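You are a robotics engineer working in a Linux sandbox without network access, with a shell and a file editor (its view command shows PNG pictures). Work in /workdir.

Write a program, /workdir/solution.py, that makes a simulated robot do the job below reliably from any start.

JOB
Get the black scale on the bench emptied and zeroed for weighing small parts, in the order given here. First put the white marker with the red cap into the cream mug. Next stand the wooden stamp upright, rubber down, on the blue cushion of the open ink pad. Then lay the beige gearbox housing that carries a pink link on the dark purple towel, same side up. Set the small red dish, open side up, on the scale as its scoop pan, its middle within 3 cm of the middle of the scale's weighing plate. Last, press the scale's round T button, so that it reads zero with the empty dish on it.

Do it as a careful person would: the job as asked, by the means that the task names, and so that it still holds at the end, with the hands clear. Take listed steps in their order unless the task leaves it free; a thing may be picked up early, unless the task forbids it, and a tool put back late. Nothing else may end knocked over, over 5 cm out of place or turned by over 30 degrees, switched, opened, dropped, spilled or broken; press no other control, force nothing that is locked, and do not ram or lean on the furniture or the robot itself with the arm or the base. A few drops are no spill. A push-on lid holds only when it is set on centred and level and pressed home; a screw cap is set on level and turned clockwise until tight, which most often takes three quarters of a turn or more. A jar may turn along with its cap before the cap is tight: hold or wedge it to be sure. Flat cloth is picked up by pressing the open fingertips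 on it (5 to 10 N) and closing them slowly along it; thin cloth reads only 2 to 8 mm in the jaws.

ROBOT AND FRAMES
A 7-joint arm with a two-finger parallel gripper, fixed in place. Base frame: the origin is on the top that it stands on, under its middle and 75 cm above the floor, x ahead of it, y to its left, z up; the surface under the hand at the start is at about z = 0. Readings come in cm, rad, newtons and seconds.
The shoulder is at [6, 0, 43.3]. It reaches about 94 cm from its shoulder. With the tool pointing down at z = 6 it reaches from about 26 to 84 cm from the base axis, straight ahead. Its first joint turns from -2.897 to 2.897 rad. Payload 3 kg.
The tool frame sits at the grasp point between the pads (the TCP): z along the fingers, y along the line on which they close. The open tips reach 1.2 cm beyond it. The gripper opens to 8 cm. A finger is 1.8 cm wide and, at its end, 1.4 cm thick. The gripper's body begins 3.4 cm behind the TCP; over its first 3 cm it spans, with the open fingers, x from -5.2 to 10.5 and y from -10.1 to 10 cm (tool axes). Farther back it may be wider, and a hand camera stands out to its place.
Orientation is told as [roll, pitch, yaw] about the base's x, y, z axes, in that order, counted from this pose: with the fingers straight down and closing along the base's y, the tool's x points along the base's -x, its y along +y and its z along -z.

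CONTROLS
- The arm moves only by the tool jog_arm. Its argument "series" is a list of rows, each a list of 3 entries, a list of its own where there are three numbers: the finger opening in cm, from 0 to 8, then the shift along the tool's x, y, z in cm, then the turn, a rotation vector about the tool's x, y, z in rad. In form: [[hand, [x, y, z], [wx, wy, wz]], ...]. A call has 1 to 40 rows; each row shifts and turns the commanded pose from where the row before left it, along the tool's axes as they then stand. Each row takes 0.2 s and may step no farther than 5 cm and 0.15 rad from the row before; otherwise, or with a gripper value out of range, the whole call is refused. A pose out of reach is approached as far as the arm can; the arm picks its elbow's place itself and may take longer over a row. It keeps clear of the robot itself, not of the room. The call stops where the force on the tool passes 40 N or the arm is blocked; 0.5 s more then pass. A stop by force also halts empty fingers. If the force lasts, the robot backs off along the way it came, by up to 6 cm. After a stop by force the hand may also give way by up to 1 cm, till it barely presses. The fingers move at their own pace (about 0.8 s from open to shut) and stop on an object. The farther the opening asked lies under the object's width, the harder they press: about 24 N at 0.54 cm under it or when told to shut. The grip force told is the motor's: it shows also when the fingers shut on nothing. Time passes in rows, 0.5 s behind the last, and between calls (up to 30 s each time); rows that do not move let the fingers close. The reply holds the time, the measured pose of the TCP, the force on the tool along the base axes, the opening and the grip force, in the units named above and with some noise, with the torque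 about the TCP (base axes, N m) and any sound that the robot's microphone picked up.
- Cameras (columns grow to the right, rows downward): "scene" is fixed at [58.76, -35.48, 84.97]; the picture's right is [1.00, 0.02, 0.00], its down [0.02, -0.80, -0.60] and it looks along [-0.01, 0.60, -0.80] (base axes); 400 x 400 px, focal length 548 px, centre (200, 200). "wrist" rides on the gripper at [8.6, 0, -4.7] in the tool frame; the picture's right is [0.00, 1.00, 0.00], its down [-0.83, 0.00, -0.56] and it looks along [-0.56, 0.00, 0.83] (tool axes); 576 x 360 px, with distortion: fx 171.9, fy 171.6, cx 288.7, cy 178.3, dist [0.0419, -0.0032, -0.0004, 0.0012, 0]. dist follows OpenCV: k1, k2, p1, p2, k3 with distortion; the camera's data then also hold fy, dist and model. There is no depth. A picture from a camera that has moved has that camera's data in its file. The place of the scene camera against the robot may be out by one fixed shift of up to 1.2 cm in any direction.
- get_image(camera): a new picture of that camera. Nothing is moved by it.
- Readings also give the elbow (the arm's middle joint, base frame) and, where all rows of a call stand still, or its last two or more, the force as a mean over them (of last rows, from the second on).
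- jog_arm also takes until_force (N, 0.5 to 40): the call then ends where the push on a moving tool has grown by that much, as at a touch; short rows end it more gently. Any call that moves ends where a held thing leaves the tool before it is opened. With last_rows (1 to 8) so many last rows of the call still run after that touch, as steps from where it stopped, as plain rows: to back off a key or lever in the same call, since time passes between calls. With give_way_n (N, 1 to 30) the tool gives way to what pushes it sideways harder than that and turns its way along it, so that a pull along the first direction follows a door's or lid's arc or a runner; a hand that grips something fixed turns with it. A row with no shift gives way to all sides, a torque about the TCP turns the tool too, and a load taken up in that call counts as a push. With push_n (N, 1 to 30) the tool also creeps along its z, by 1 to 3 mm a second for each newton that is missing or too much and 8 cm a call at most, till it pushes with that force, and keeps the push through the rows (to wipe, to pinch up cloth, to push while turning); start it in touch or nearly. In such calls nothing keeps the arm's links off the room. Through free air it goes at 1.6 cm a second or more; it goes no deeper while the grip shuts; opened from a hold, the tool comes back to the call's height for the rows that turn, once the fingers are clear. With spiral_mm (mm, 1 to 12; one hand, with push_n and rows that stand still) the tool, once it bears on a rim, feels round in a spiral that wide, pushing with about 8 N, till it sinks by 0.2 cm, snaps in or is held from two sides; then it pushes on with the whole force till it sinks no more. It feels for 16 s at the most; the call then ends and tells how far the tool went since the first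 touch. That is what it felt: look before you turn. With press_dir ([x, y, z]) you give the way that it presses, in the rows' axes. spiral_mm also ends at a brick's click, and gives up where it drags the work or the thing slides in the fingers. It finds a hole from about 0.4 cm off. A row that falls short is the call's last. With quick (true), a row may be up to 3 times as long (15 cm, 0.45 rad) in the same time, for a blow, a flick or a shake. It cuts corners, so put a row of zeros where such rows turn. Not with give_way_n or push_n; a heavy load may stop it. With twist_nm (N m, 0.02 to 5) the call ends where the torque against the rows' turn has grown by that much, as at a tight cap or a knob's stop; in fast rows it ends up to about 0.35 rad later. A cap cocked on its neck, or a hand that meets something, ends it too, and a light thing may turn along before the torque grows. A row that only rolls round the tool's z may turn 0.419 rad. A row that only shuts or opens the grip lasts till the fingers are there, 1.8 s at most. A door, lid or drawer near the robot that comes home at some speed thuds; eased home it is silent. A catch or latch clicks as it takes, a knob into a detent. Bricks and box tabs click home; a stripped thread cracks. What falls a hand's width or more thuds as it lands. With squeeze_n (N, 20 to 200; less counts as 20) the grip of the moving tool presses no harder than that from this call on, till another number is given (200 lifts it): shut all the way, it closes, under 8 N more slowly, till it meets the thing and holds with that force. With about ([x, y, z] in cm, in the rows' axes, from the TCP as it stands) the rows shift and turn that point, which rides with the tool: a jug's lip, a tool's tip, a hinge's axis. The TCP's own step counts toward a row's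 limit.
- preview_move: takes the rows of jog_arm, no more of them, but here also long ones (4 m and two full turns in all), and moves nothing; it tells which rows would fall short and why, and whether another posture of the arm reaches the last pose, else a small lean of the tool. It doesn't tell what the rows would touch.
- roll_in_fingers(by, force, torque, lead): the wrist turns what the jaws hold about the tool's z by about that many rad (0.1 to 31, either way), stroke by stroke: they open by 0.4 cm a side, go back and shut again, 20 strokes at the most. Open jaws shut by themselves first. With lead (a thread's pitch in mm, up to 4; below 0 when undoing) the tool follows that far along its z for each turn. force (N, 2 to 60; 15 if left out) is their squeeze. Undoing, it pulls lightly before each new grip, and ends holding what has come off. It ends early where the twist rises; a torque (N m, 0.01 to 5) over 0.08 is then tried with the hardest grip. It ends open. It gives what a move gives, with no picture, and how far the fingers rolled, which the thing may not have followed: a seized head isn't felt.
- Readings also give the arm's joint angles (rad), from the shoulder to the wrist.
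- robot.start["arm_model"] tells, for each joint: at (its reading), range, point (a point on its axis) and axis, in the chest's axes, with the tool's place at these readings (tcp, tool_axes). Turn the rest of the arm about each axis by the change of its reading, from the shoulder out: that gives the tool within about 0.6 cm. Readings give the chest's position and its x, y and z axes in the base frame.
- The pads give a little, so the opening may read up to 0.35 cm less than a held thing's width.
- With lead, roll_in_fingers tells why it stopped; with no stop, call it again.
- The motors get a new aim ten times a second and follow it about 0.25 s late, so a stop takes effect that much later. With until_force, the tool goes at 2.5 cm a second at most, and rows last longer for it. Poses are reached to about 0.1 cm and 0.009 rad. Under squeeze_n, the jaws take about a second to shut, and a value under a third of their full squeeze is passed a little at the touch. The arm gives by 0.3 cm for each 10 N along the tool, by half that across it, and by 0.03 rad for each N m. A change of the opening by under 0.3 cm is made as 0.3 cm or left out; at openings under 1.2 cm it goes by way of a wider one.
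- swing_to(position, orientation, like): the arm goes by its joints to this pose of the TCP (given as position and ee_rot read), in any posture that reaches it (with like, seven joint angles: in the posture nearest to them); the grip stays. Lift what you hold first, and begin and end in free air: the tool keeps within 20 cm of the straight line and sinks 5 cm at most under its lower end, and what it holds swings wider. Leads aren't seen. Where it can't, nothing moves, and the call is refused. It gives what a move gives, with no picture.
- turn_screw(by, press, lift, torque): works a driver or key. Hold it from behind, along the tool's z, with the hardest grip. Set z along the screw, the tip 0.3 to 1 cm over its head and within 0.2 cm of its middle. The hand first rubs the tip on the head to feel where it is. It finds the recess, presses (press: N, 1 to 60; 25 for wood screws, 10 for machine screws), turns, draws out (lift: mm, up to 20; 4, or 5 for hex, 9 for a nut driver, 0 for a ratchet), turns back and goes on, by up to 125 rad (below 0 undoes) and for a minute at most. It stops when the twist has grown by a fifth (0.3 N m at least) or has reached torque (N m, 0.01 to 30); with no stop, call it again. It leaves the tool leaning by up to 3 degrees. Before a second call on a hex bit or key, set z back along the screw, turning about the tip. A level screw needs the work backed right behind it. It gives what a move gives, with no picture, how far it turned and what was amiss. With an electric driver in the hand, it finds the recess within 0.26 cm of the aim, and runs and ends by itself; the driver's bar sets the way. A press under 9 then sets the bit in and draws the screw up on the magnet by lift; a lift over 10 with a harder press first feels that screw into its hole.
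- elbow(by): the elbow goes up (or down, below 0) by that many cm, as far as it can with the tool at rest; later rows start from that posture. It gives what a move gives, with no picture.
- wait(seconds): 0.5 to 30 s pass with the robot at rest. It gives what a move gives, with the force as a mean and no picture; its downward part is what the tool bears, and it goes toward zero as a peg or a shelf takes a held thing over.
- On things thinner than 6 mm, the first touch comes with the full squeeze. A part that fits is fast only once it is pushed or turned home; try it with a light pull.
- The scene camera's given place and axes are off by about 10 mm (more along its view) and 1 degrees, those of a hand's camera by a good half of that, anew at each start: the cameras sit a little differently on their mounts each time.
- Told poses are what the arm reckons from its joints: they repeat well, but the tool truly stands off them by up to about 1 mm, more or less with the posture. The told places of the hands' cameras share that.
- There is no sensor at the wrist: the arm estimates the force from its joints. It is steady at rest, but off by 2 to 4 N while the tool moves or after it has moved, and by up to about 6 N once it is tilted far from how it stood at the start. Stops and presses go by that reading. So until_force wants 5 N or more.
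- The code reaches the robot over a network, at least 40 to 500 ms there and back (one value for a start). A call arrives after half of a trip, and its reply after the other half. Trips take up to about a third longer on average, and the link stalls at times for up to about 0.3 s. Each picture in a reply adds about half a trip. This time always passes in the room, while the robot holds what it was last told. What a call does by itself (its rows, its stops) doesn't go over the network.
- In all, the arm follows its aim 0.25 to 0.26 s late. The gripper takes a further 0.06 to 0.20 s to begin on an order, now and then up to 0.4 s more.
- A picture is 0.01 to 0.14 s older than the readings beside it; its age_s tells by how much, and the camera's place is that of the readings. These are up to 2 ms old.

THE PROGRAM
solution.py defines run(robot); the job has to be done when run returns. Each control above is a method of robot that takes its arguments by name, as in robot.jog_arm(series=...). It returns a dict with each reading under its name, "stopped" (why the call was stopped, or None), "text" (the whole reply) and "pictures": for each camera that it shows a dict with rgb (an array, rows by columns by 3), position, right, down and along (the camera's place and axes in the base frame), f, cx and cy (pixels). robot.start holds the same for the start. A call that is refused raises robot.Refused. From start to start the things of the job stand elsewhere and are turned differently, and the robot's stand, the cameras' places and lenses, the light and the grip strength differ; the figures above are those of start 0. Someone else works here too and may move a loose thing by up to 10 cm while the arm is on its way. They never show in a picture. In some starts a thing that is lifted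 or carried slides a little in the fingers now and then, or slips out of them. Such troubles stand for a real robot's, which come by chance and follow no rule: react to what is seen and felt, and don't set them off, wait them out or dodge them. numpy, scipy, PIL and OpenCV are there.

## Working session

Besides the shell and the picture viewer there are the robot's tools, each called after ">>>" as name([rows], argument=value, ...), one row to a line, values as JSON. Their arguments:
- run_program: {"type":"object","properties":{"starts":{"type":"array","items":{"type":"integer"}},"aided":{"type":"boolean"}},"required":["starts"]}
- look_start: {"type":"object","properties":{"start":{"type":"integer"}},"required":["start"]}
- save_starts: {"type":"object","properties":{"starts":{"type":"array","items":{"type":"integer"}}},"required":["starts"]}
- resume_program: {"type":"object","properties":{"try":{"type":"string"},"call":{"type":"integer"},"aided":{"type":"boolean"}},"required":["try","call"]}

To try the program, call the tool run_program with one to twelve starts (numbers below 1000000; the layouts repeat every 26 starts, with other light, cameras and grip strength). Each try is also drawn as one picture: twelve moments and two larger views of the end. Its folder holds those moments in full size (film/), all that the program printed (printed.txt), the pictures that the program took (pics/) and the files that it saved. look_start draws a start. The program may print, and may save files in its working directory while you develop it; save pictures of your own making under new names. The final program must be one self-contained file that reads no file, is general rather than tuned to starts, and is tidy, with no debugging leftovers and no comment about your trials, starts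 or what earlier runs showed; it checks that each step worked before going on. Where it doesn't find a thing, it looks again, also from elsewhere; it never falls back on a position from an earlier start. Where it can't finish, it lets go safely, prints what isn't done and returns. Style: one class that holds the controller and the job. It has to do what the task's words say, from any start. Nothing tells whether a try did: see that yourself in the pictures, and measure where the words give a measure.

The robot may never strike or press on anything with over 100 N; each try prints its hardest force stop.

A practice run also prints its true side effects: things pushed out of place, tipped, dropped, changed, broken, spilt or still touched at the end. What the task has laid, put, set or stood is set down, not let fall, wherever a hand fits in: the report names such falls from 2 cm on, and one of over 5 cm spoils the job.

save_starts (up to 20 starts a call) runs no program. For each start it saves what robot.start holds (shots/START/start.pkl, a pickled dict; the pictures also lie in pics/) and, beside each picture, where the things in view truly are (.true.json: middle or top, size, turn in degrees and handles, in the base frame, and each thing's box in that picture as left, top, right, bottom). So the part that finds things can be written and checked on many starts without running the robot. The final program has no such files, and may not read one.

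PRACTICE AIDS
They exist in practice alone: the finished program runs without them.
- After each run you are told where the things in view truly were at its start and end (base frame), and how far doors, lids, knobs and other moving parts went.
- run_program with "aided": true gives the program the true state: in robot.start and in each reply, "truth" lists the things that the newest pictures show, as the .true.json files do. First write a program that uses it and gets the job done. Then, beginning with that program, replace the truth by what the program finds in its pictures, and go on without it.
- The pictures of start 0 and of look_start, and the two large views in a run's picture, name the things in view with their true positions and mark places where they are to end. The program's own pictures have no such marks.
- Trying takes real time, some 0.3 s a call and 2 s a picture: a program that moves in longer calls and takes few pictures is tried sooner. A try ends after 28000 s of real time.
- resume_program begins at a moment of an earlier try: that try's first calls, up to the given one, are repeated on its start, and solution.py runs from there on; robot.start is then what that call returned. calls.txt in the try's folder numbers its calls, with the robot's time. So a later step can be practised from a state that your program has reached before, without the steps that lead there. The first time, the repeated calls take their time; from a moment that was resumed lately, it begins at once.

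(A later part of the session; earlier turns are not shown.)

```bash
cd /workdir; cat src/p2_robot.py
```

```text
class ScaleJob:
    """The controller and the job."""

    def __init__(self, robot):
        self.robot = robot
        self.state = robot.start
        self.arm = {key: np.array(value, float) for key, value in robot.start["arm_model"].items()}
        self.chest = pose(robot.start["chest position"], np.array(robot.start["chest axes"]).T)
        self.opening = 8.0
        self.things = {}
        self.sightings = {}
        self.held = None
        self.in_hand = None
        self.grasp = None
        self.picked_at = None
        self.setbacks = {}
        self.first_scene = None
        self.calibrated = False
        self.camera_offset, self.camera_mount = pose(), pose()
        self.bench_grey = {"wrist": np.full(3, 170, np.float32), "scene": np.full(3, 170, np.float32)}
        self.hand_points = np.vstack([skin(part, 1.3) for part in HAND])

    # ------------------------------------------------------------------ the arm

    @property
    def tool(self):
        return pose(self.state["position"], Rotation.from_euler("xyz", self.state["ee_rot"]).as_matrix()) @ DOWN

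    @property
    def joints(self):
        return np.array(self.state["joint angles"], float)

    @staticmethod
    def fingers(opening):
        """The convex parts of both fingers."""
        parts = []
        for side in (-1, 1):
            inner = side * opening / 2
            tip, neck, root = (block((-half, half), (inner, inner + side * thickness), span) for half, thickness, span
                               in ((0.95, 1.42, (-0.5, 1.2)), (1.0, 1.42, (-2.0, -0.5)), (1.05, 2.65, (-3.6, -2.0))))
            neck.points[:20, 1] += side * 1.2
            parts += [tip, neck, root]
        return parts

    def forward(self, joints):
        """For rows of joint angles: the tool's poses, the joints' axes and a point on each axis."""
        frame = np.tile(self.chest, (len(joints), 1, 1))
        axes, points = [], []
        for axis, point, angles in zip(self.arm["axis"], self.arm["point"], (joints - self.arm["at"]).T):
            axis = axis / np.linalg.norm(axis)
            axes.append(frame[:, :3, :3] @ axis)
            points.append(frame[:, :3, :3] @ point + frame[:, :3, 3])
            step = np.tile(np.eye(4), (len(joints), 1, 1))
            step[:, :3, :3] = Rotation.from_rotvec(np.outer(angles, axis)).as_matrix()
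            step[:, :3, 3] = point - step[:, :3, :3] @ point
            frame = frame @ step
        return frame @ pose(self.arm["tcp"], self.arm["tool_axes"].T), np.stack(axes, 1), np.stack(points, 1)


    @staticmethod
    def heading(tools):
        """The azimuth of tool poses about the shoulder, and the wrist's spin against it."""
        upright = tools @ DOWN
        azimuth = np.arctan2(tools[..., 1, 3] - SHOULDER[1], tools[..., 0, 3] - SHOULDER[0])
        yaw = np.arctan2(upright[..., 1, 0] - upright[..., 0, 1], upright[..., 0, 0] + upright[..., 1, 1])
        return azimuth, (yaw - azimuth + 0.75 * np.pi) % (2 * np.pi) - 0.75 * np.pi

    def to_polar(self, tool):
        """A tool pose as azimuth, radius and height about the shoulder, the wrist's spin and two leans."""
        azimuth, spin = self.heading(tool)
        lean = rotation_vector(yawed(-azimuth - spin) @ tool @ DOWN)[:2]
        return np.array([azimuth, np.linalg.norm(tool[:2, 3] - SHOULDER), tool[2, 3], spin, *lean])

    @staticmethod
    def from_polar(azimuth, radius, height, spin, *lean):
        stance = pose((*SHOULDER, height), (0, 0, azimuth)) @ pose((radius, 0, 0), (0, 0, spin))
        return stance @ pose(rotation=(*lean, 0)) @ DOWN

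    def solve(self, tools):
        """Joint angles, elbow up, for some tool poses, and their margin to the joints' ends (-1 out of reach)."""
        low, high = self.arm["range"].T
        azimuth, spin = self.heading(tools)
        joints = np.tile([0, 0.6, 0, 1.8, 0, 0.6, 0], (len(tools), 1))
        joints[:, 0], joints[:, 6] = azimuth, -spin
        for turn in range(45):
            frames, axes, points = self.forward(joints)
            error = np.hstack([(tools - frames)[:, :3, 3] / 30, rotation_vector(tools @ np.linalg.inv(frames))])
            rates = np.concatenate([np.cross(axes, frames[:, None, :3, 3] - points) / 30, axes], 2)
            pull = joints * (0, 0, -0.2 * (turn < 25), 0, 0, 0, 0)
            rest = error[..., None] - rates.transpose(0, 2, 1) @ pull[..., None]
            step = (rates @ np.linalg.solve(rates.transpose(0, 2, 1) @ rates + 2e-3 * np.eye(6), rest))[..., 0] + pull
            joints = np.clip(joints + step / np.maximum(1, np.abs(step).max(1, keepdims=True) / 0.3), low, high)
        margin = np.minimum(joints - low, high - joints).min(1)
        return joints, np.where(np.linalg.norm(error, axis=1) < 0.002, margin, -1.0)

    # ------------------------------------------------------------------ keeping clear

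    def obstacles(self, but=None):
        known = [(place, part) for name, place in self.things.items() if name != but for part in SHAPES[name]]
        return [(pose(), STAND), *known]

    def finger_points(self, opening):
        return np.vstack([part.points[np.arange(40) % 5 == 2] for part in self.fingers(opening)])

    def headroom(self, tools, floor):
        """How far each tool pose must rise for the hand and its load to pass over a floor and the known things."""
        points = [self.hand_points, self.finger_points(self.grasp.width if self.held else self.opening)]
        if self.held:
            points += [apply(self.in_hand, skin(part, 1.3)) for part in SHAPES[self.held]]
        points = apply(tools, np.vstack(points))
        rise = floor - points[..., 2].min(1)
        for place, part in self.obstacles(self.held):
            level = points * (1, 1, 0) + apply(place, part.middle) * (0, 0, 1)
            lack = apply(place, part.points)[:, 2].max() + 1.5 - points[..., 2]
            rise = np.maximum(rise, np.where(distance(place, part, level) < 2.0, lack, 0).max(1))
        return np.maximum(rise, 0)

    def raised(self, tool, floor=0.0):
        return above(tool, self.headroom(tool[None], floor)[0])

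    def strain(self, tools):
        """The cost of tool poses for their lean and their nearness to the arm's limits; endless out of reach."""
        cost = np.where(tools[:, 2, 2] < -0.45, 2.0 * (1 + tools[:, 2, 2]), np.inf)
        cost += ramp(np.linalg.norm(tools[:, :2, 3] - SHOULDER, axis=1), 33, 22) ** 2
        for stretch, beyond in ((0.0, np.inf), (0.006, 1.0)):
            left = np.flatnonzero(np.isfinite(cost))
            if len(left):
                trials = tools[left]
                trials[:, :2, 3] += stretch * (trials[:, :2, 3] - SHOULDER)
                margin = self.solve(trials)[1]
                cost[left] += np.where(margin < 0.04, beyond, ramp(margin, 0.35, 0.04) ** 2)
        return cost

    def crowding(self, tools, opening, name):
        """The cost of tool poses at a thing for their nearness to all else; endless if the hand would touch."""
        cost = ramp(apply(tools, self.hand_points)[..., 2].min(1), 9.0, 3.0) ** 2
        tips = np.vstack([skin(part, 0.6) for part in self.fingers(opening)])
        for points, least, ample, weight in ((tips, 0.1, 0.9, 1.5), (self.hand_points, 0.5, 3.0, 3.0)):
            points = apply(tools, points)
            gaps = np.array([points[..., 2].min(1)] + [distance(*part, points).min(1) for part in self.obstacles(name)])
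            cost += np.where(gaps < least, np.inf, weight * ramp(gaps, ample, least) ** 2).sum(0)
        return cost

    # ------------------------------------------------------------------ moving

    def jog(self, rows, **options):
        """Run rows; tells why they were stopped, if they were. Raises if the load has left the hand."""
        self.state = self.robot.jog_arm(series=[[self.opening, *row] for row in rows], **options)
        shut = self.held and self.state["gripper_width"] < 0.5 * self.grasp.width - 0.2
        if shut or self.held and "left the tool" in str(self.state["stopped"]):
            name, self.held = self.held, None
            self.things[name] = self.tool @ self.in_hand
            self.sightings.pop(name, None)
            raise RuntimeError(f"the {name} slipped out of the fingers")
        return self.state["stopped"]

    def grip(self, opening):
        self.opening = opening
        self.jog([STILL] * 3)

    def move(self, path, pace=None, **options):
        """Go through some tool poses by at most pace cm a row, easing in and out; tells why it was stopped."""
        pace = pace or (2.5 if self.held else 4.5)
        path = np.array([self.tool, *path])
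        sizes = [max(np.array(gap(a, b)) / (pace, min(0.14, 0.04 * pace))) + 1e-6 for a, b in zip(path, path[1:])]
        marks = np.cumsum([0, *sizes])
        for ends in np.lib.stride_tricks.sliding_window_view(np.linspace(0, marks[-1], int(marks[-1] / 35) + 2), 2):
            steps = np.r_[0, 0.3, 0.7, np.ones(max(0, int(np.ptp(ends)) - 1)), 0.7, 0.3]
            times = np.minimum(ends[0] + np.ptp(ends) * np.cumsum(steps) / steps.sum(), marks[-1])
            turns = Slerp(marks, Rotation.from_matrix(path[:, :3, :3]))(times).as_matrix()
            places = np.transpose([np.interp(times, marks, path[:, axis, 3]) for axis in range(3)])
            frames = [pose(*pair) for pair in zip(places, turns)]
            changes = [np.linalg.inv(a) @ b for a, b in zip(frames, frames[1:])]
            rows = [[change[:3, 3].tolist(), rotation_vector(change).tolist()] for change in changes]
            if self.jog(rows + [STILL], **options):
                break
        return self.state["stopped"]

    def travel(self, goal):
        """Rise clear of everything, go round the shoulder and come down to a tool pose."""
        floor = LOAD_FLOOR if self.held else HAND_FLOOR
        start, end = self.to_polar(self.tool), self.to_polar(goal)
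        count = int((np.abs(end - start) * (max(start[1], end[1]), 1, 1, 12, 12, 12)).sum() / 2.5) + 2
        path = np.array([self.from_polar(*polar) for polar in np.linspace(start, end, count)])
        heights = np.pad(path[:, 2, 3] + self.headroom(path, floor), 1, "edge")
        heights = np.max([heights[:-2], heights[1:-1], heights[2:]], 0)
        path[:, 2, 3] = np.minimum(np.maximum.accumulate(heights), np.maximum.accumulate(heights[::-1])[::-1])
        for leg in ([path[0]], [*path, goal]):
            if (len(leg) > 1 or leg[0][2, 3] > self.tool[2, 3] + 1.0) and self.move(leg):
                raise RuntimeError(f"the arm was stopped on its way ({self.state['stopped']})")
        self.untwist()

    def untwist(self):
        """Bring the elbow back over the arm's plane if it has wandered off, when there is room to do so."""
        if abs(self.joints[2]) < 0.7 or self.held or self.headroom(self.tool[None], HAND_FLOOR - 1)[0] > 0:
            return
        tool = self.tool
        high = self.raised(tool, HAND_FLOOR + 10)
        (joints,), (margin,) = self.solve(high[None])
        if margin > 0 and not self.move([high]):
            with suppress(self.robot.Refused):
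                self.state = self.robot.swing_to(position=self.state["position"], orientation=self.state["ee_rot"],
                                                 like=joints.tolist())
            self.move([tool])

    def settle(self, goal):
        """Take up the last millimetres to a tool pose close by."""
        for _ in range(3):
            if np.all(np.array(gap(self.tool, goal)) < (0.12, 0.012)):
                return
            self.move([goal], 1.0)
        if np.any(np.array(gap(self.tool, goal)) > (0.35, 0.04)):
            raise RuntimeError("the arm fell short of its pose")

    def lower(self, goal, force=6.0):
        """Go down to a tool pose, slowly at the end, and stop at a touch; tells the height that is left."""
        for height, pace in ((1.2, 0.5), (0.0, 0.15)):
            if self.tool[2, 3] > goal[2, 3] + height and self.move([above(goal, height)], pace, until_force=force):
                break
        return self.tool[2, 3] - goal[2, 3]
```

```bash
cd /workdir; cat src/p3_vision.py src/p4_find.py
```

```text
    # ------------------------------------------------------------------ pictures

    def picture(self, camera="wrist"):
        return self.make_view(camera, self.robot.get_image(camera=camera)["pictures"][camera])

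    def make_view(self, camera, data):
        """A picture with its camera's pose, the robot's state, and its colours against the bench's grey."""
        axes = Rotation.from_matrix(np.array([data["right"], data["down"], data["along"]]).T).as_matrix()
        view = SimpleNamespace(camera=camera, rgb=np.asarray(data["rgb"]), told=pose(data["position"], axes),
                               focal=np.array([data["f"], data.get("fy", data["f"])]),
                               centre=np.array([data["cx"], data["cy"]]), dist=np.array(data.get("dist", np.zeros(5))),
                               tool=self.tool, hidden=self.robot_parts(camera))
        self.aim(view)
        image = cv2.resize(view.rgb.astype(np.float32), None, fx=ZOOM, fy=ZOOM, interpolation=cv2.INTER_LINEAR)
        image = cv2.GaussianBlur(image, (0, 0), 0.5 * ZOOM)
        points = self.grid(SHOULDER, 95, 1.0, 0.0)
        near = np.linalg.norm(points - view.pose[:3, 3], axis=-1) < 2.2 * view.pose[2, 3]
        usable = near & self.in_reach(points) & (points[..., 0] > 0) & (self.sample(view, view.free, points) > 0.9)
        greys = self.sample(view, image, points)[usable]
        if len(greys) > 300:
            light = greys.min(1)
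            low, high = np.percentile(light, [65, 93])
            self.bench_grey[camera] = np.median(greys[(light >= low) & (light <= high)], axis=0)
        view.image = image / self.bench_grey[camera]
        return view

    def robot_parts(self, camera):
        """The corners of the convex parts of the robot that may stand in a camera's way."""
        parts = self.fingers(self.state["gripper_width"])
        parts += [block((1.0, 2.2), (-10, 10), (-4.5, -3.4))] if camera == "wrist" else HAND
        corners = [apply(self.tool, part.points) for part in parts]
        if camera == "scene":
            joints = [(*SHOULDER, 10.0), *self.forward(self.joints[None])[2][0, 1:]]
            ball = solid([(-7.0, 3.5), (-3.5, 7.0), (3.5, 7.0), (7.0, 3.5)]).points
            corners += [STAND.points] + [np.vstack([ball + a, ball + b]) for a, b in zip(joints, joints[1:])]
        return corners

    def aim(self, view, hide_load=True):
        """Give a view its corrected camera pose and mask the pixels that the robot and its load hide."""
        view.pose, border = view.told, 2
        if view.camera == "wrist":
            view.pose, border = self.camera_offset @ view.told @ self.camera_mount, 4 if self.calibrated else 20
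        free = np.ones(np.array(view.rgb.shape[:2]) * ZOOM, np.uint8)
        load = [apply(view.tool @ self.in_hand, part.points + 0.2 * np.sign(part.points - part.middle))
                for part in (SHAPES[self.held] if self.held and hide_load else [])]
        for points in view.hidden + load:
            if ((points - view.pose[:3, 3]) @ view.pose[:3, 2]).min() > 0.5:
                cv2.fillConvexPoly(free, cv2.convexHull(self.project(view, points).astype(np.int32)), 0)
        view.free = cv2.erode(free, np.ones((2 * border * ZOOM + 1,) * 2, np.uint8)).astype(np.float32)
        view.maps = {}

    @staticmethod
    def project(view, points):
        """The pixels, in the enlarged picture, at which points show."""
        local = (points - view.pose[:3, 3]) @ view.pose[:3, :3]
        flat = local[..., :2] / np.maximum(local[..., 2:], 1e-3)
        square = (flat ** 2).sum(-1, keepdims=True)
        k1, k2, p1, p2 = view.dist[:4]
        inner = np.minimum(square, 5.0)
        bent = flat * (1 + k1 * inner + k2 * inner ** 2)
        bent += (2 * flat * (flat @ (p2, p1))[..., None] + square * (p2, p1)) * (square < 5.0)
        return (np.clip(bent, -9, 9) * view.focal + view.centre + 0.5) * ZOOM - 0.5

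    def sample(self, view, image, points):
        """An enlarged picture's values at a grid of points; zero outside the picture."""
        pixels = self.project(view, points).astype(np.float32)
        return cv2.remap(image, pixels[..., 0], pixels[..., 1], cv2.INTER_LINEAR)

    @staticmethod
    def grid(middle, half, step, height):
        """A level grid of points, laid out like a map: columns along x, rows against y."""
        half_x, half_y = np.broadcast_to(half, 2)
        x, y = np.meshgrid(np.arange(-half_x, half_x, step), np.arange(half_y, -half_y, -step))
        return np.stack([x + middle[0], y + middle[1], np.full_like(x, height)], -1)

    @staticmethod
    def in_reach(points):
        on_stand = (np.abs(points[..., :2] - STAND.middle[:2]) < STAND.half[:2]).all(-1)
        return (np.linalg.norm(points[..., :2] - SHOULDER, axis=-1) < 98) & ~on_stand & (points[..., 0] > -15)

    @staticmethod
    def evidence(view, colour):
        """For each pixel: up to 1 where it has the colour, down to -1 where not, 0 where the robot hides it."""
        if colour in view.maps:
            return view.maps[colour]
        red, green, blue = cv2.split(view.image)
        value = np.maximum(np.maximum(red, green), blue)
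        chroma = value - np.minimum(np.minimum(red, green), blue)
        hue = np.degrees(np.arctan2(1.732 * (green - blue), 2 * red - green - blue))
        saturation = chroma / (value + 0.02)
        tinted = ramp(saturation, 0.2, 0.35) * ramp(chroma, 0.08, 0.16)

        def band(quantity, low, high, edge):
            return ramp(quantity, low - edge, low + edge) * ramp(quantity, high + edge, high - edge)

        member = {
            "black": lambda: ramp(value, 0.62, 0.42) * (1 - tinted),
            "red": lambda: band(hue, -6, 14, 3) * ramp(saturation, 0.4, 0.52) * ramp(chroma, 0.1, 0.3),
            "pink": lambda: band(hue, -22, 8, 5) * ramp(saturation, 0.2, 0.35) * ramp(value, 0.6, 0.8),
            "purple": lambda: band(hue, -28, 10, 4) * band(saturation, 0.22, 0.5, 0.04) * ramp(value, 0.85, 0.75),
            "wood": lambda: band(hue, 19, 32.5, 2) * ramp(saturation, 0.22, 0.4) * ramp(chroma, 0.07, 0.2),
            "beige": lambda: band(hue, 31.5, 42, 2) * ramp(saturation, 0.16, 0.3) * ramp(chroma, 0.06, 0.18),
            "cream": lambda: band(hue, 35, 52, 3) * band(saturation, 0.165, 0.5, 0.035) * ramp(chroma, 0.03, 0.07),
            "white": lambda: ramp(red - blue, 0.02, 0.06) * ramp(saturation, 0.26, 0.18) * ramp(value, 0.45, 0.65),
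            "green": lambda: band(hue, 50, 120, 5) * ramp(green - blue, 0.02, 0.05) * ramp(value, 0.35, 0.5),
            "blue": lambda: band(hue, -155, -122, 5) * ramp(saturation, 0.2, 0.4) * ramp(chroma, 0.12, 0.3),
        }[colour]()
        against = 1 - {"black": 1.0, "white": 0.0}.get(colour, 0.6) * tinted
        view.maps[colour] = ((member - (1 - member) * against) * view.free).astype(np.float32)
        return view.maps[colour]

    # ------------------------------------------------------------------ calibration

    def calibrate(self, views, middle):
        """Correct the hand camera's mount so that rays to the same features meet; tells if enough of them do."""
        step, half, height = 0.12, 26, 2.0
        points = self.grid(middle, half, step, height)
        sift = cv2.SIFT_create(1200, contrastThreshold=0.02)
        features = []
        for view in views:
            grey = np.clip(self.sample(view, view.image.mean(2), points) * 180, 0, 255).astype(np.uint8)
            near = np.linalg.norm(points - view.pose[:3, 3], axis=-1) < 2 * (view.pose[2, 3] - height)
            mask = (near & (self.sample(view, view.free, points) > 0.99)).astype(np.uint8)
            keys, marks = sift.detectAndCompute(grey, cv2.erode(mask, np.ones((9, 9), np.uint8)))
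            if len(keys) > 10:
                places = points[0, 0] + (np.array([(*key.pt, 0) for key in keys]) - 0.25) * (step, -step, 0)
                rays = (places - view.pose[:3, 3]) @ view.pose[:3, :3]
                features.append(SimpleNamespace(
                    told=view.told, places=places, rays=rays / np.linalg.norm(rays, axis=1, keepdims=True),
                    marks=marks / np.linalg.norm(marks, axis=1, keepdims=True),
                    angles=np.radians([key.angle for key in keys])))
        pairs = []
        for a, b in combinations(features, 2):
            unlike = np.sqrt(np.maximum(0, 2 - 2 * a.marks @ b.marks.T))
            unlike[np.linalg.norm(a.places[:, None] - b.places, axis=2) > 4.5] = 2
            unlike[np.cos(a.angles[:, None] - b.angles) < 0.9] = 2
            best, ranked = unlike.argmin(1), np.sort(unlike, 1)
            sure = (ranked[:, 0] < np.minimum(0.5, 0.75 * ranked[:, 1])) & (unlike.argmin(0)[best] == range(len(best)))
            pairs.append((a.told, a.rays[sure], b.told, b.rays[best[sure]]))

        def misses(change):
            mount, result = pose(change[:3], change[3:]), [np.zeros(1)]
            for told_a, rays_a, told_b, rays_b in pairs:
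                a, b = told_a @ mount, told_b @ mount
                normal = np.cross(rays_a @ a[:3, :3].T, rays_b @ b[:3, :3].T)
                span = np.linalg.norm(a[:3, 3] - middle) + np.linalg.norm(b[:3, 3] - middle)
                result.append(normal @ (b - a)[:3, 3] / np.linalg.norm(normal, axis=1) / span)
            return np.concatenate(result)

        def residuals(change, tolerance):
            miss = misses(change) / tolerance
            return np.r_[np.sign(miss) * np.sqrt(np.log1p(miss ** 2)), change / usual]

        change, usual = np.zeros(6), np.repeat([0.6, 0.012], 3)
        for tolerance in (0.01, 0.003, 0.001):
            change = least_squares(residuals, change, x_scale=usual, args=(tolerance,)).x
        offset = np.mean([view.told[:3, 3] - apply(view.tool, CAMERA_IN_TOOL) for view in views], axis=0)
        self.camera_offset, self.camera_mount = pose(-offset), pose(change[:3], change[3:])
        self.calibrated = (np.abs(misses(change)) < 0.002).sum() >= 50
        for view in views:
            self.aim(view)
        return self.calibrated

    # ------------------------------------------------------------------ fitting shapes

    @staticmethod
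    def descend(cost, start, size):
        simplex = np.vstack([start, start + size * np.eye(len(start))])
        options = {"initial_simplex": simplex, "xatol": size / 15, "fatol": np.inf, "maxfev": 50 * len(start)}
        return minimize(cost, start, method="Nelder-Mead", options=options).x

    def silhouette(self, view, parts, place, border=0):
        """The window of the picture in which some parts of a thing show, and their mask in it."""
        pixels = self.project(view, apply(place, np.vstack([part.points for part in parts])))
        size = view.free.shape[::-1]
        low = np.clip(pixels.min(0).astype(int) - border - 1, 0, size)
        high = np.clip(pixels.max(0).astype(int) + border + 2, 0, size)
        mask = np.zeros((high - low)[::-1], np.uint8)
        if mask.size:
            pixels = np.rint((pixels - low) * 16).astype(np.int32)
            for corners in np.split(pixels, np.cumsum([len(part.points) for part in parts])[:-1]):
                cv2.fillConvexPoly(mask, cv2.convexHull(corners), 1, shift=4)
        return np.s_[low[1]:high[1], low[0]:high[0]], mask

    @staticmethod
    def by_colour(name):
        colours = dict.fromkeys(part.colour for part in SHAPES[name] if part.colour)
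        return [(colour, [part for part in SHAPES[name] if part.colour == colour]) for colour in colours]

    def overlap(self, name, place, views):
        """The evidence for a thing's colours, summed over its outline in the pictures."""
        total = 0.0
        for view, (colour, parts) in product(views, self.by_colour(name)):
            window, mask = self.silhouette(view, parts, place)
            if mask.size:
                total += cv2.mean(self.evidence(view, colour)[window], mask)[0] * cv2.countNonZero(mask)
        return total

    def quality(self, name, place, views, in_view=0.35):
        """How much of its outline a thing's colours fill, less how much they spill over; None if it is out of view."""
        results = []
        for view in views:
            pixels_per_cm = ZOOM * view.focal[0] / np.linalg.norm(place[:3, 3] - view.pose[:3, 3])
            inner, outer = int(0.15 * pixels_per_cm) + 2, int(0.9 * pixels_per_cm) + 4
            fills = []
            for colour, parts in self.by_colour(name):
                window, mask = self.silhouette(view, parts, place, outer)
                corners = self.project(view, apply(place, parts[0].points)).astype(np.float32)
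                free = view.free[window] > 0
                if mask[free].sum() <= in_view * max(mask.sum(), cv2.contourArea(cv2.convexHull(corners))):
                    break
                seen = self.evidence(view, colour)[window]
                outside = cv2.distanceTransform(1 - mask, cv2.DIST_L2, 3)
                around = seen[free & (outside > inner) & (outside <= outer)]
                spill = (around > 0.3).mean() if around.size and colour not in ("white", "purple") else 0.0
                inside = seen[free & (mask > 0)]
                fills.append(min((inside > -0.05).mean(), 2.5 * (inside > 0).mean()) - spill)
            if fills:
                results.append(np.mean(fills))
        return float(np.mean(results)) if results else None

    def fit(self, name, place, views, freedoms=(0, 1, 5), frame=None, sizes=(0.8, 0.25)):
        """Move a thing along some freedoms of a frame (shifts 0 to 2, turns 3 to 5) till it fits the pictures best."""
        if frame is None:
            frame = pose(apply(place, SHAPES[name][0].middle))
        inner = np.linalg.inv(frame) @ place

        def moved(amounts):
            change = np.zeros(6)
            change[list(freedoms)] = amounts
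            return frame @ pose(change[:3], change[3:] / 5) @ inner

        amounts = np.zeros(len(freedoms))
        for size in sizes:
            amounts = self.descend(lambda trial: -self.overlap(name, moved(trial), views), amounts, size)
        return moved(amounts)

    def support(self, name, point):
        """The height of the known top under a point."""
        for other, half, height in (("scale", (11.0, 8.5), SCALE_TOP), ("pad", (5.5, 3.6), CUSHION_TOP),
                                    ("towel", (11.0, 11.0), TOWEL_TOP)):
            if other in self.things and name in TARGETS:
                if (np.abs(apply(np.linalg.inv(self.things[other]), point)[:2]) < half).all():
                    return height
        return 0.0

    def seeds(self, name, views, middle, radius, count):
        """The spots within a radius of the middle that stand out most in a thing's main colour."""
        main, step = SHAPES[name][0], 0.4
        height = apply(RESTS[name][0], main.middle)[2] + self.support(name, (*middle[:2], 0))
        points = self.grid(middle, radius + 8, step, height)
        colour = sum(self.sample(view, np.maximum(self.evidence(view, main.colour), 0), points) for view in views)
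        colour /= np.maximum(1, sum(self.sample(view, view.free, points) for view in views))
        width = 0.7 * np.sqrt(np.prod(np.sort(main.half)[1:])) / step
        contrast = cv2.GaussianBlur(colour, (0, 0), width) - cv2.GaussianBlur(colour, (0, 0), 2 * width)
        peaks = (contrast == cv2.dilate(contrast, np.ones((7, 7)))) & (contrast > 0.04) & self.in_reach(points)
        peaks &= np.linalg.norm(points[..., :2] - middle[:2], axis=-1) < radius
        return points[peaks][np.argsort(-contrast[peaks])[:count]]

    def search(self, name, views, middle=SHOULDER, radius=98, count=6):
        """The poses, best first and each with its quality, in which a resting thing fits the pictures."""
        anchor, found = SHAPES[name][0].middle, []

        def laid(rest, spot, angle):
            place = yawed(angle) @ rest
            place[:2, 3] += (spot - apply(place, anchor))[:2]
            place[2, 3] += self.support(name, place[:3, 3])
            return place

        def score(place):
            return self.overlap(name, place, views)

        for spot, rest in product(self.seeds(name, views, middle, radius, count), RESTS[name]):
            trials = [self.fit(name, laid(rest, spot, angle), views, sizes=(1.5,)) for angle in (0.0, 1.05, 2.1)]
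            place = max(trials, key=score)
            spot, start = apply(place, anchor), rotation_vector(place @ np.linalg.inv(rest))[2]
            place = max((laid(rest, spot, start + angle) for angle in np.arange(48) * np.pi / 24), key=score)
            place = self.fit(name, place, views, sizes=(0.6, 0.2))
            found.append((self.quality(name, place, views) or 0.0, place))
        return sorted(found, key=lambda item: -item[0])


    def marked(self, name, place, views):
        """The pose turned so that the thing's mark lies on its +x side; None if it lacks that mark."""
        if name not in MARKS:
            return place
        colour, middle, half, least = MARKS[name]
        patch = self.grid(middle, half, 0.2, middle[2])

        def share(trial):
            return max((self.sample(view, self.evidence(view, colour), apply(trial, patch)) > 0.2).mean()
                       for view in views)

        best = max(place, place @ yawed(np.pi), key=share)
        return best if share(best) >= least else None

    # ------------------------------------------------------------------ finding things

    def look(self, spot, spin=None, tilt=0.0, span=26.0):
        """Take a picture of a spot from about span cm, with the wrist's spin and outward tilt near those asked."""
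        azimuth = np.arctan2(*(spot[:2] - SHOULDER)[::-1])
        spin = np.clip(self.heading(self.tool)[1], -1.2, 2.9) if spin is None else spin
        sight = CAMERA_IN_TOOL + span * np.array([-0.37, 0.45 if self.held else 0.0, 0.93])
        tools = np.array([pose(spot, (0, 0, azimuth)) @ pitched(-tilt - change) @ yawed(spin) @ DOWN @ pose(-sight)
                          for change in sorted(np.arange(-0.8, 0.81, 0.1), key=abs)])
        tools[:, 2, 3] += self.headroom(tools, LOAD_FLOOR if self.held else HAND_FLOOR)
        usable = (self.solve(tools)[1] > 0.2) & (np.linalg.norm(tools[:, :2, 3] - SHOULDER, axis=1) > 32)
        if usable.any():
            self.travel(tools[usable][0])
        return self.picture()

    def second_look(self, spot):
        """Take a picture of a spot with the wrist a quarter turn from where it is."""
        spin = self.heading(self.tool)[1]
        return self.look(spot, spin - 1.5 if spin > 0.8 else spin + 1.5)

    def spots(self, name):
        """Where to look for a thing: where it was, where the scene camera shows its like, then all over the bench."""
        if name in self.things:
            yield self.things[name][:3, 3] * (1, 1, 0)
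        likes = self.search(name, [self.picture("scene")]) + self.search(name, [self.first_scene])
        yield from (place[:3, 3] for quality, place in sorted(likes, key=lambda like: -like[0]) if quality > FAIR_FIT)
        for radius, azimuths in ((72, np.arange(-1.2, 1.3, 0.4)), (42, np.arange(1.9, -1.6, -0.55))):
            yield from (self.from_polar(azimuth, radius, 0, 0, 0, 0)[:3, 3] for azimuth in azimuths)

    def recognise(self, name, views, spot, radius):
        """Note a thing's pose if the pictures show it well within a radius of a spot; tells if they do."""
        for quality, place in self.search(name, views, spot, radius, 4):
            place = self.marked(name, place, views) if quality > GOOD_FIT else None
            if place is not None:
                self.things[name], self.sightings[name] = place, views[-3:]
                return True
        return False

    def locate(self, name):
        """Find a thing with the hand camera, from two sides."""
        visited = []
        for spot in self.spots(name):
            if all(np.linalg.norm((spot - other)[:2]) > 6 for other in visited):
                visited.append(spot)
                view = self.look(spot)
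                for quality, place in self.search(name, [view], spot, 22, 4)[:2]:
                    if quality > FAIR_FIT and self.inspect(name, apply(place, SHAPES[name][0].middle), view):
                        return
        raise LookupError(f"the {name} was not found")

    def inspect(self, name, spot, view):
        """Take more pictures of what may be the thing at a spot; tells if it is. The first ones calibrate the camera."""
        if self.calibrated:
            views = [view, self.second_look(spot)]
            return self.recognise(name, views, spot, 6) or self.recognise(name, [views[1], self.second_look(spot)], spot, 6)
        views = [self.look(spot + shift, spin, tilt, span) for shift, spin, tilt, span in (
            ((0, 5, 0), 0.0, 0.1, 30), ((-5, 0, 0), 1.5, 0.4, 24), ((3, -5, 0), 1.57, -0.1, 32),
            ((0, 0, 0), 3.0, 0.45, 23), ((-3, 3, 0), 3.0, 0.0, 28))]
        if not (self.calibrate(views, spot) and self.recognise(name, views, spot, 8)):
            self.calibrated = False
        for other in TARGETS if self.calibrated else ():
            self.recognise(other, views, spot, 20)
        return self.calibrated

    def still_there(self, name, view):
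        """Whether a new picture shows a thing where it was; if so, it refines the pose of a thing to be taken."""
        old = self.things[name]
        if name not in TARGETS:
            return (self.quality(name, old, [view], in_view=0.02) or 0.0) > 0.55
        new = self.fit(name, old, [view])
        if np.any(np.array(gap(old, new)) > (1.0, 0.2)) or (self.quality(name, new, [view]) or 0.0) < FAIR_FIT:
            return False
        self.sightings[name] = [*self.sightings[name][-2:], view]
        self.things[name] = self.fit(name, old, self.sightings[name], sizes=(0.4, 0.2))
        return True

    def others_moved(self, name, view):
        """Whether a picture shows that things next to this one were moved; it notes their new poses."""
        moved = False
        for other in set(self.sightings) - {name, "towel"}:
            old = self.things[other]
            quality = self.quality(other, old, [view]) if gap(old, self.things[name])[0] < 25 else None
            if quality is not None and quality < FAIR_FIT and self.recognise(other, [view], old[:3, 3], 13):
                moved = True
        return moved
```

```bash
cd /workdir; cat src/p5_job.py src/p6_steps.py
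```

```text
    # ------------------------------------------------------------------ choosing grasps and goals

    @staticmethod
    def grasps(name):
        """The ways to take a thing: the tool's pose in its frame, the opening, the width held and a cost."""
        found = []

        def add(frame, tilt, flip, opening, width, cost):
            tool = frame @ pitched(-tilt) @ yawed(flip) @ DOWN
            found.append(SimpleNamespace(index=len(found), tool=tool, opening=opening, width=width, cost=cost))

        def tip_depth(tilt):
            return 1.2 * np.cos(tilt) + 0.95 * abs(np.sin(tilt))

        half_turns, tilts = (0.0, np.pi), (0.0, -0.3, 0.3, -0.6, 0.6)
        if name == "marker":
            for end, reach, tilt, flip, opening in product(half_turns, (3.9, 4.6), (0.2, 0.4, 0.6, 0.78), half_turns,
                                                           (2.5, 3.4)):
                frame = pitched(-np.pi / 2) @ yawed(end) @ pose((-reach, 0, tip_depth(tilt) - 0.78))
                add(frame, tilt, flip, opening, 1.9, 0.15 * (flip == 0) + 0.5 * (opening < 3) + 0.1 * (reach > 4))
        elif name == "stamp":
            for angle, tilt, flip in product(np.arange(24) * np.pi / 12, (0.0, 0.25, 0.5, 0.68, 0.84), half_turns):
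                frame = pose((0, 0, KNOB_HEIGHT), (0, 0, angle)) @ pose((-0.3 * np.sin(tilt) ** 2, 0, 0))
                add(frame, tilt, flip, 5.5, 3.0, 0.0)
        elif name == "housing":
            for tilt, flip in product(tilts, half_turns):
                add(pose((-1.0, 0, 0.45 + tip_depth(tilt))), tilt, flip, 8.0, 5.15, abs(tilt))
        else:
            for tilt, flip in product(tilts, half_turns):
                height = 0.85 + tip_depth(tilt)
                add(pose((0, 0, height)), tilt, flip, 8.0, 6.9, abs(tilt))
                for quarter, wall in enumerate((3.33, 4.83, 3.33, 4.83)):
                    frame = yawed(quarter * np.pi / 2) @ pose((0, wall, height), (-0.11, 0, 0))
                    add(frame, tilt, flip, 2.8, 0.25, 0.6 + abs(tilt))
        return found

    def goals(self, name):
        """The poses in which a thing may end, and their costs."""
        target, angles, found = self.things[TARGETS[name]], np.arange(24) * np.pi / 12, []
        if name == "marker":
            for angle, lean, end in product(angles, (0.1, 0.3), (0.0, np.pi)):
                foot = target @ yawed(angle) @ pose((-4.3 * np.tan(lean), 0, MUG_FLOOR + 0.5), (0, lean, 0))
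                found.append((foot @ pose((0, 0, MARKER_HALF), (end, 0, 0)), lean))
        elif name == "stamp":
            for angle, end, shift in product((0.0, -0.15, 0.15, -0.3, 0.3), (0.0, np.pi), (0.0, -0.9, 0.9)):
                found.append((target @ pose((shift, 0, CUSHION_TOP), (0, 0, angle + end)), 2 * abs(angle) + abs(shift)))
        elif name == "housing":
            found = self.flat_spots(angles)
        else:
            found = [(target @ pose(PLATE, (0, 0, angle)), 0.2 * abs(np.sin(2 * angle))) for angle in angles]
        return np.array([place for place, _ in found]), np.array([cost for _, cost in found])

    def flat_spots(self, angles):
        """For each heading of the housing, the smoothest spot near the towel's middle, and its cost."""
        middle, step = self.things["towel"][:3, 3], 0.25
        points, roughness = self.grid(middle, 15, step, TOWEL_TOP), []
        for view in self.sightings["towel"]:
            shade = cv2.GaussianBlur(np.log(self.sample(view, view.image.mean(2), points) + 0.05), (0, 0), 0.4 / step)
            slope = np.minimum(np.hypot(*np.gradient(shade, step)), 0.4)
            slope[self.sample(view, self.evidence(view, "purple"), points) < -0.3] = 0.6
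            roughness.append(np.where(self.sample(view, view.free, points) > 0.9, slope, 0.2))
        roughness, footprint = np.mean(roughness, 0), self.grid((0, 0), (6.5, 3.5), 0.5, 0)

        def cost(place):
            x, y, _ = np.rint((apply(place, footprint) - points[0, 0]).T / step).astype(int)
            return 20 * roughness[-y, x].mean() + 0.015 * np.sum((place[:3, 3] - middle)[:2] ** 2)

        shifts = [(x, y, TOWEL_TOP) for x, y in product(np.arange(-5, 5.1), repeat=2) if np.hypot(x, y) <= 5]
        places = [min((pose(middle + shift, (0, 0, angle)) for shift in shifts), key=cost) for angle in angles]
        return [(place, cost(place)) for place in places]

    def plan(self, name, place, grasps, costs, goals):
        """Of some grasps on a thing at a place, with their costs: the best, and its best goal. None if there is none."""
        holds = np.array([grasp.tool for grasp in grasps])[:, None]
        ends = goals[0] @ holds
        totals = costs[:, None] + goals[1] + 0.08 * np.abs(self.heading(ends)[1] - self.heading(place @ holds)[1])
        totals[np.isfinite(totals)] += self.strain(ends[np.isfinite(totals)])
        best, least = None, np.inf
        for index in np.argsort(totals.min(1)):
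            left = np.flatnonzero(totals[index] < least)
            if len(left):
                total = totals[index, left] + self.crowding(ends[index, left], grasps[index].opening, name)
                if total.min() < least:
                    best, least = (grasps[index], goals[0][left[total.argmin()]]), total.min()
        return best

    def best_grasp(self, name, goals):
        """The grasp with which a thing is best both taken and brought to one of the goals, with that goal, or None."""
        grasps = self.grasps(name)
        tools = np.array([self.things[name] @ grasp.tool for grasp in grasps])
        costs = np.array([grasp.cost + self.setbacks.get((name, grasp.index), 0.0) for grasp in grasps])
        costs += np.where(np.abs(tools[:, 2, 1]) < 0.15, self.strain(tools), np.inf)
        for opening in {grasp.opening for grasp in grasps}:
            same = np.isfinite(costs) & [grasp.opening == opening for grasp in grasps]
            costs[same] += self.crowding(tools[same], opening, name)
        return self.plan(name, self.things[name], grasps, costs, goals)

    # ------------------------------------------------------------------ picking and placing

    def pick(self, name):
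        """Take a thing in a way that suits its goal, watching it while the hand comes down."""
        if name not in self.sightings:
            self.locate(name)
        found = self.best_grasp(name, self.goals(name))
        if found is None:
            self.sightings.pop(name)
            raise RuntimeError(f"there is no way to take the {name} to its place")
        self.grasp = found[0]
        self.opening = self.grasp.opening
        self.setbacks[name, self.grasp.index] = self.setbacks.get((name, self.grasp.index), 0.0) + 0.3
        self.travel(self.raised(self.things[name] @ self.grasp.tool, HAND_FLOOR))
        for _ in range(2):
            view = self.picture()
            if not self.still_there(name, view) or self.others_moved(name, view):
                self.sightings.pop(name)
                raise RuntimeError(f"the {name} or a thing beside it was moved")
            hover = self.raised(self.things[name] @ self.grasp.tool)
            self.move([hover], 2.0)
        self.settle(hover)
        self.picked_at = self.things[name]
        self.sightings.pop(name)
        if self.lower(self.picked_at @ self.grasp.tool) > 0.4:
            raise RuntimeError(f"the fingers met something on their way down to the {name}")
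        self.grip(0.0)
        if abs(self.state["gripper_width"] - self.grasp.width + 0.1) > 0.6:
            raise RuntimeError(f"the fingers did not close on the {name}")
        self.held, self.in_hand = name, np.linalg.inv(self.grasp.tool)
        self.move([above(self.tool, 2.5)], 0.8)
        self.check_load(self.picture())

    def check_load(self, view):
        """Correct the load's pose in the fingers from a picture; tells if it has slid."""
        name, old = self.held, view.tool @ self.in_hand
        self.aim(view, hide_load=False)
        slid = False
        if name == "marker":
            grip = old @ pose((0, 0, self.grasp.tool[2, 3]))
            trials = [self.fit(name, grip @ pitched(angle) @ np.linalg.inv(grip) @ old, [view], (2, 4), grip, (0.6, 0.2))
                      for angle in (0.0, -0.4, 0.4)]
            new = max(trials, key=lambda trial: self.overlap(name, trial, [view]))
            slid = np.any(np.array(gap(old, new)) > (0.4, 0.07)) and (self.quality(name, new, [view]) or 0.0) > 0.55
            if slid:
                self.in_hand = np.linalg.inv(view.tool) @ new
        self.aim(view)
        return slid

    def put(self, name):
        """Carry the held thing to its goal, see that the goal is still there, and set the thing down."""
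        target, goals = TARGETS[name], self.goals(name)
        for _ in range(3):
            hold = SimpleNamespace(tool=np.linalg.inv(self.in_hand), opening=self.grasp.opening)
            found = self.plan(name, self.tool @ self.in_hand, [hold], np.zeros(1), goals)
            if found is None:
                self.put_back()
                raise RuntimeError(f"the {name} can't be brought to its place as it is held")
            self.travel(self.raised(found[1] @ hold.tool, LOAD_FLOOR))
            view = self.picture()
            slid = self.check_load(view)
            if not self.still_there(target, view):
                self.sightings.pop(target)
                raise RuntimeError(f"the {target} is not where it was")
            if not slid:
                break
        self.set_down(found[1], 2.8 if name == "housing" else 1.5)

    def set_down(self, place, slack):
        """Lower the held thing to a pose and let go once it rests there, or by at most slack cm higher."""
        tool = place @ np.linalg.inv(self.in_hand)
        hover = self.raised(tool)
        self.move([hover], 1.5)
        self.settle(hover)
        if self.lower(above(tool, -0.3)) > slack + 0.3:
            raise RuntimeError(f"the {self.held} met something on its way down")
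        self.let_go()

    def let_go(self):
        """Open the fingers a little and lift them clear."""
        if self.held:
            self.things[self.held], self.held = self.tool @ self.in_hand, None
        if self.grasp:
            self.grip(max(self.grasp.opening, 3.4))
        self.move([above(self.tool, 4.0)], 1.0)
        self.move([self.raised(self.tool, HAND_FLOOR)], 3.0)

    def put_back(self):
        """Return the held thing to where it was taken."""
        self.travel(self.raised(self.picked_at @ np.linalg.inv(self.in_hand), LOAD_FLOOR))
        self.set_down(self.picked_at, 2.0)

    def in_place(self, name):
        """Whether the hand camera shows a thing where it is to end."""
        target = self.things[TARGETS[name]]
        if name == "marker":
            return self.marker_in_mug()
        self.locate(name)
        local = np.linalg.inv(target) @ self.things[name]
        if name == "stamp":
            return local[2, 2] > 0.9 and (np.abs(apply(local, SHAPES[name][-1].points)[:, :2]) < (4.9, 3.0)).all()
        if name == "housing":
            return np.linalg.norm(local[:2, 3]) < 7.5
        return np.linalg.norm(local[:2, 3] - PLATE[:2]) < 1.8

    def marker_in_mug(self):
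        """Whether two pictures agree that one of the marker's red ends stands over the mug's rim."""
        self.things["stowed marker"] = mug = self.things["mug"]
        spot = apply(mug, (0, 0, 8.0))
        views = [self.look(spot, span=20), self.second_look(spot)]
        points = np.vstack([self.grid(spot, 5.5, 0.2, height) for height in np.arange(10.5, 14.1, 0.3)])
        if (np.min([self.sample(view, self.evidence(view, "red"), points) for view in views], 0) > 0.5).sum() > 30:
            del self.things["marker"]
            return True
        del self.things["stowed marker"]
        return False

    def transfer(self, name):
        """Bring a thing to its place, starting anew after each mishap."""
        for _ in range(TRIES):
            try:
                if TARGETS[name] not in self.sightings:
                    self.locate(TARGETS[name])
                if not self.held:
                    self.pick(name)
                self.put(name)
                if self.in_place(name):
                    return
                self.sightings.pop(TARGETS[name])
                print(f"The {name} did not come to rest in its place.")
            except RuntimeError as mishap:
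                print(f"Starting anew, since {mishap}.")
                if not self.held and self.opening == 0:
                    self.let_go()
                    if name == "marker" and gap(self.things[name], self.things["mug"])[0] < 22 and self.marker_in_mug():
                        return
        raise LookupError(f"the {name} could not be brought to its place")

    # ------------------------------------------------------------------ zeroing the scale

    def press_button(self, force):
        """Press the T button with the shut fingers."""
        tools = np.array([self.things["scale"] @ pose(BUTTON, (0, 0, angle)) @ DOWN @ pose((0, 0, -1.2))
                          for angle in np.arange(8) * np.pi / 4])
        outward = tools[:, :3, 0] @ self.things["scale"][:3, 0]
        costs = self.strain(tools) + self.crowding(tools, 0.0, "scale") + outward
        self.opening = 0.0
        self.travel(self.raised(tools[costs.argmin()], HAND_FLOOR))
        if not self.still_there("scale", self.picture()):
            raise RuntimeError("the scale was moved")
        hover = above(tools[costs.argmin()], 2.0)
        self.move([hover], 2.0, until_force=10.0)
        self.settle(hover)
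        self.lower(above(hover, -2.55), force)
        self.move([hover], 1.0)

    def reads_zero(self):
        self.opening = 8.0
        self.look(apply(self.things["scale"], DISPLAY), span=20)
        return True

    def tare(self):
        """Zero the scale with the dish on it."""
        for force in (7.0, 10.0, 14.0, 14.0):
            try:
                self.locate("scale")
                self.press_button(force)
                if self.reads_zero():
                    return
            except RuntimeError as mishap:
                print(f"Starting anew, since {mishap}.")
        raise LookupError("the scale does not read zero")

    # ------------------------------------------------------------------ the job

    def run(self):
        left = ["marker into the mug", "stamp onto the ink pad", "housing onto the towel", "dish onto the scale",
                "zeroing the scale"]
        try:
            self.first_scene = self.make_view("scene", self.robot.start["pictures"]["scene"])
            for name in ("scale", "mug", "pad"):
                self.locate(name)
            for name in TARGETS:
                self.transfer(name)
                left.pop(0)
            self.tare()
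            print("Done: the scale is emptied and reads zero with the dish on it.")
        except (LookupError, RuntimeError, self.robot.Refused) as failure:
            print(f"Stopped, since {failure}. Not done: {', '.join(left)}.")
            self.give_up()

    def give_up(self):
        """Set down what the hand holds, and lift the hand clear."""
        with suppress(RuntimeError, self.robot.Refused):
            if self.held:
                self.put_back()
        with suppress(RuntimeError, self.robot.Refused):
            if self.held:
                self.lower(above(self.tool, 1.0 - self.tool[2, 3]))
            self.let_go()


def run(robot):
    ScaleJob(robot).run()
```

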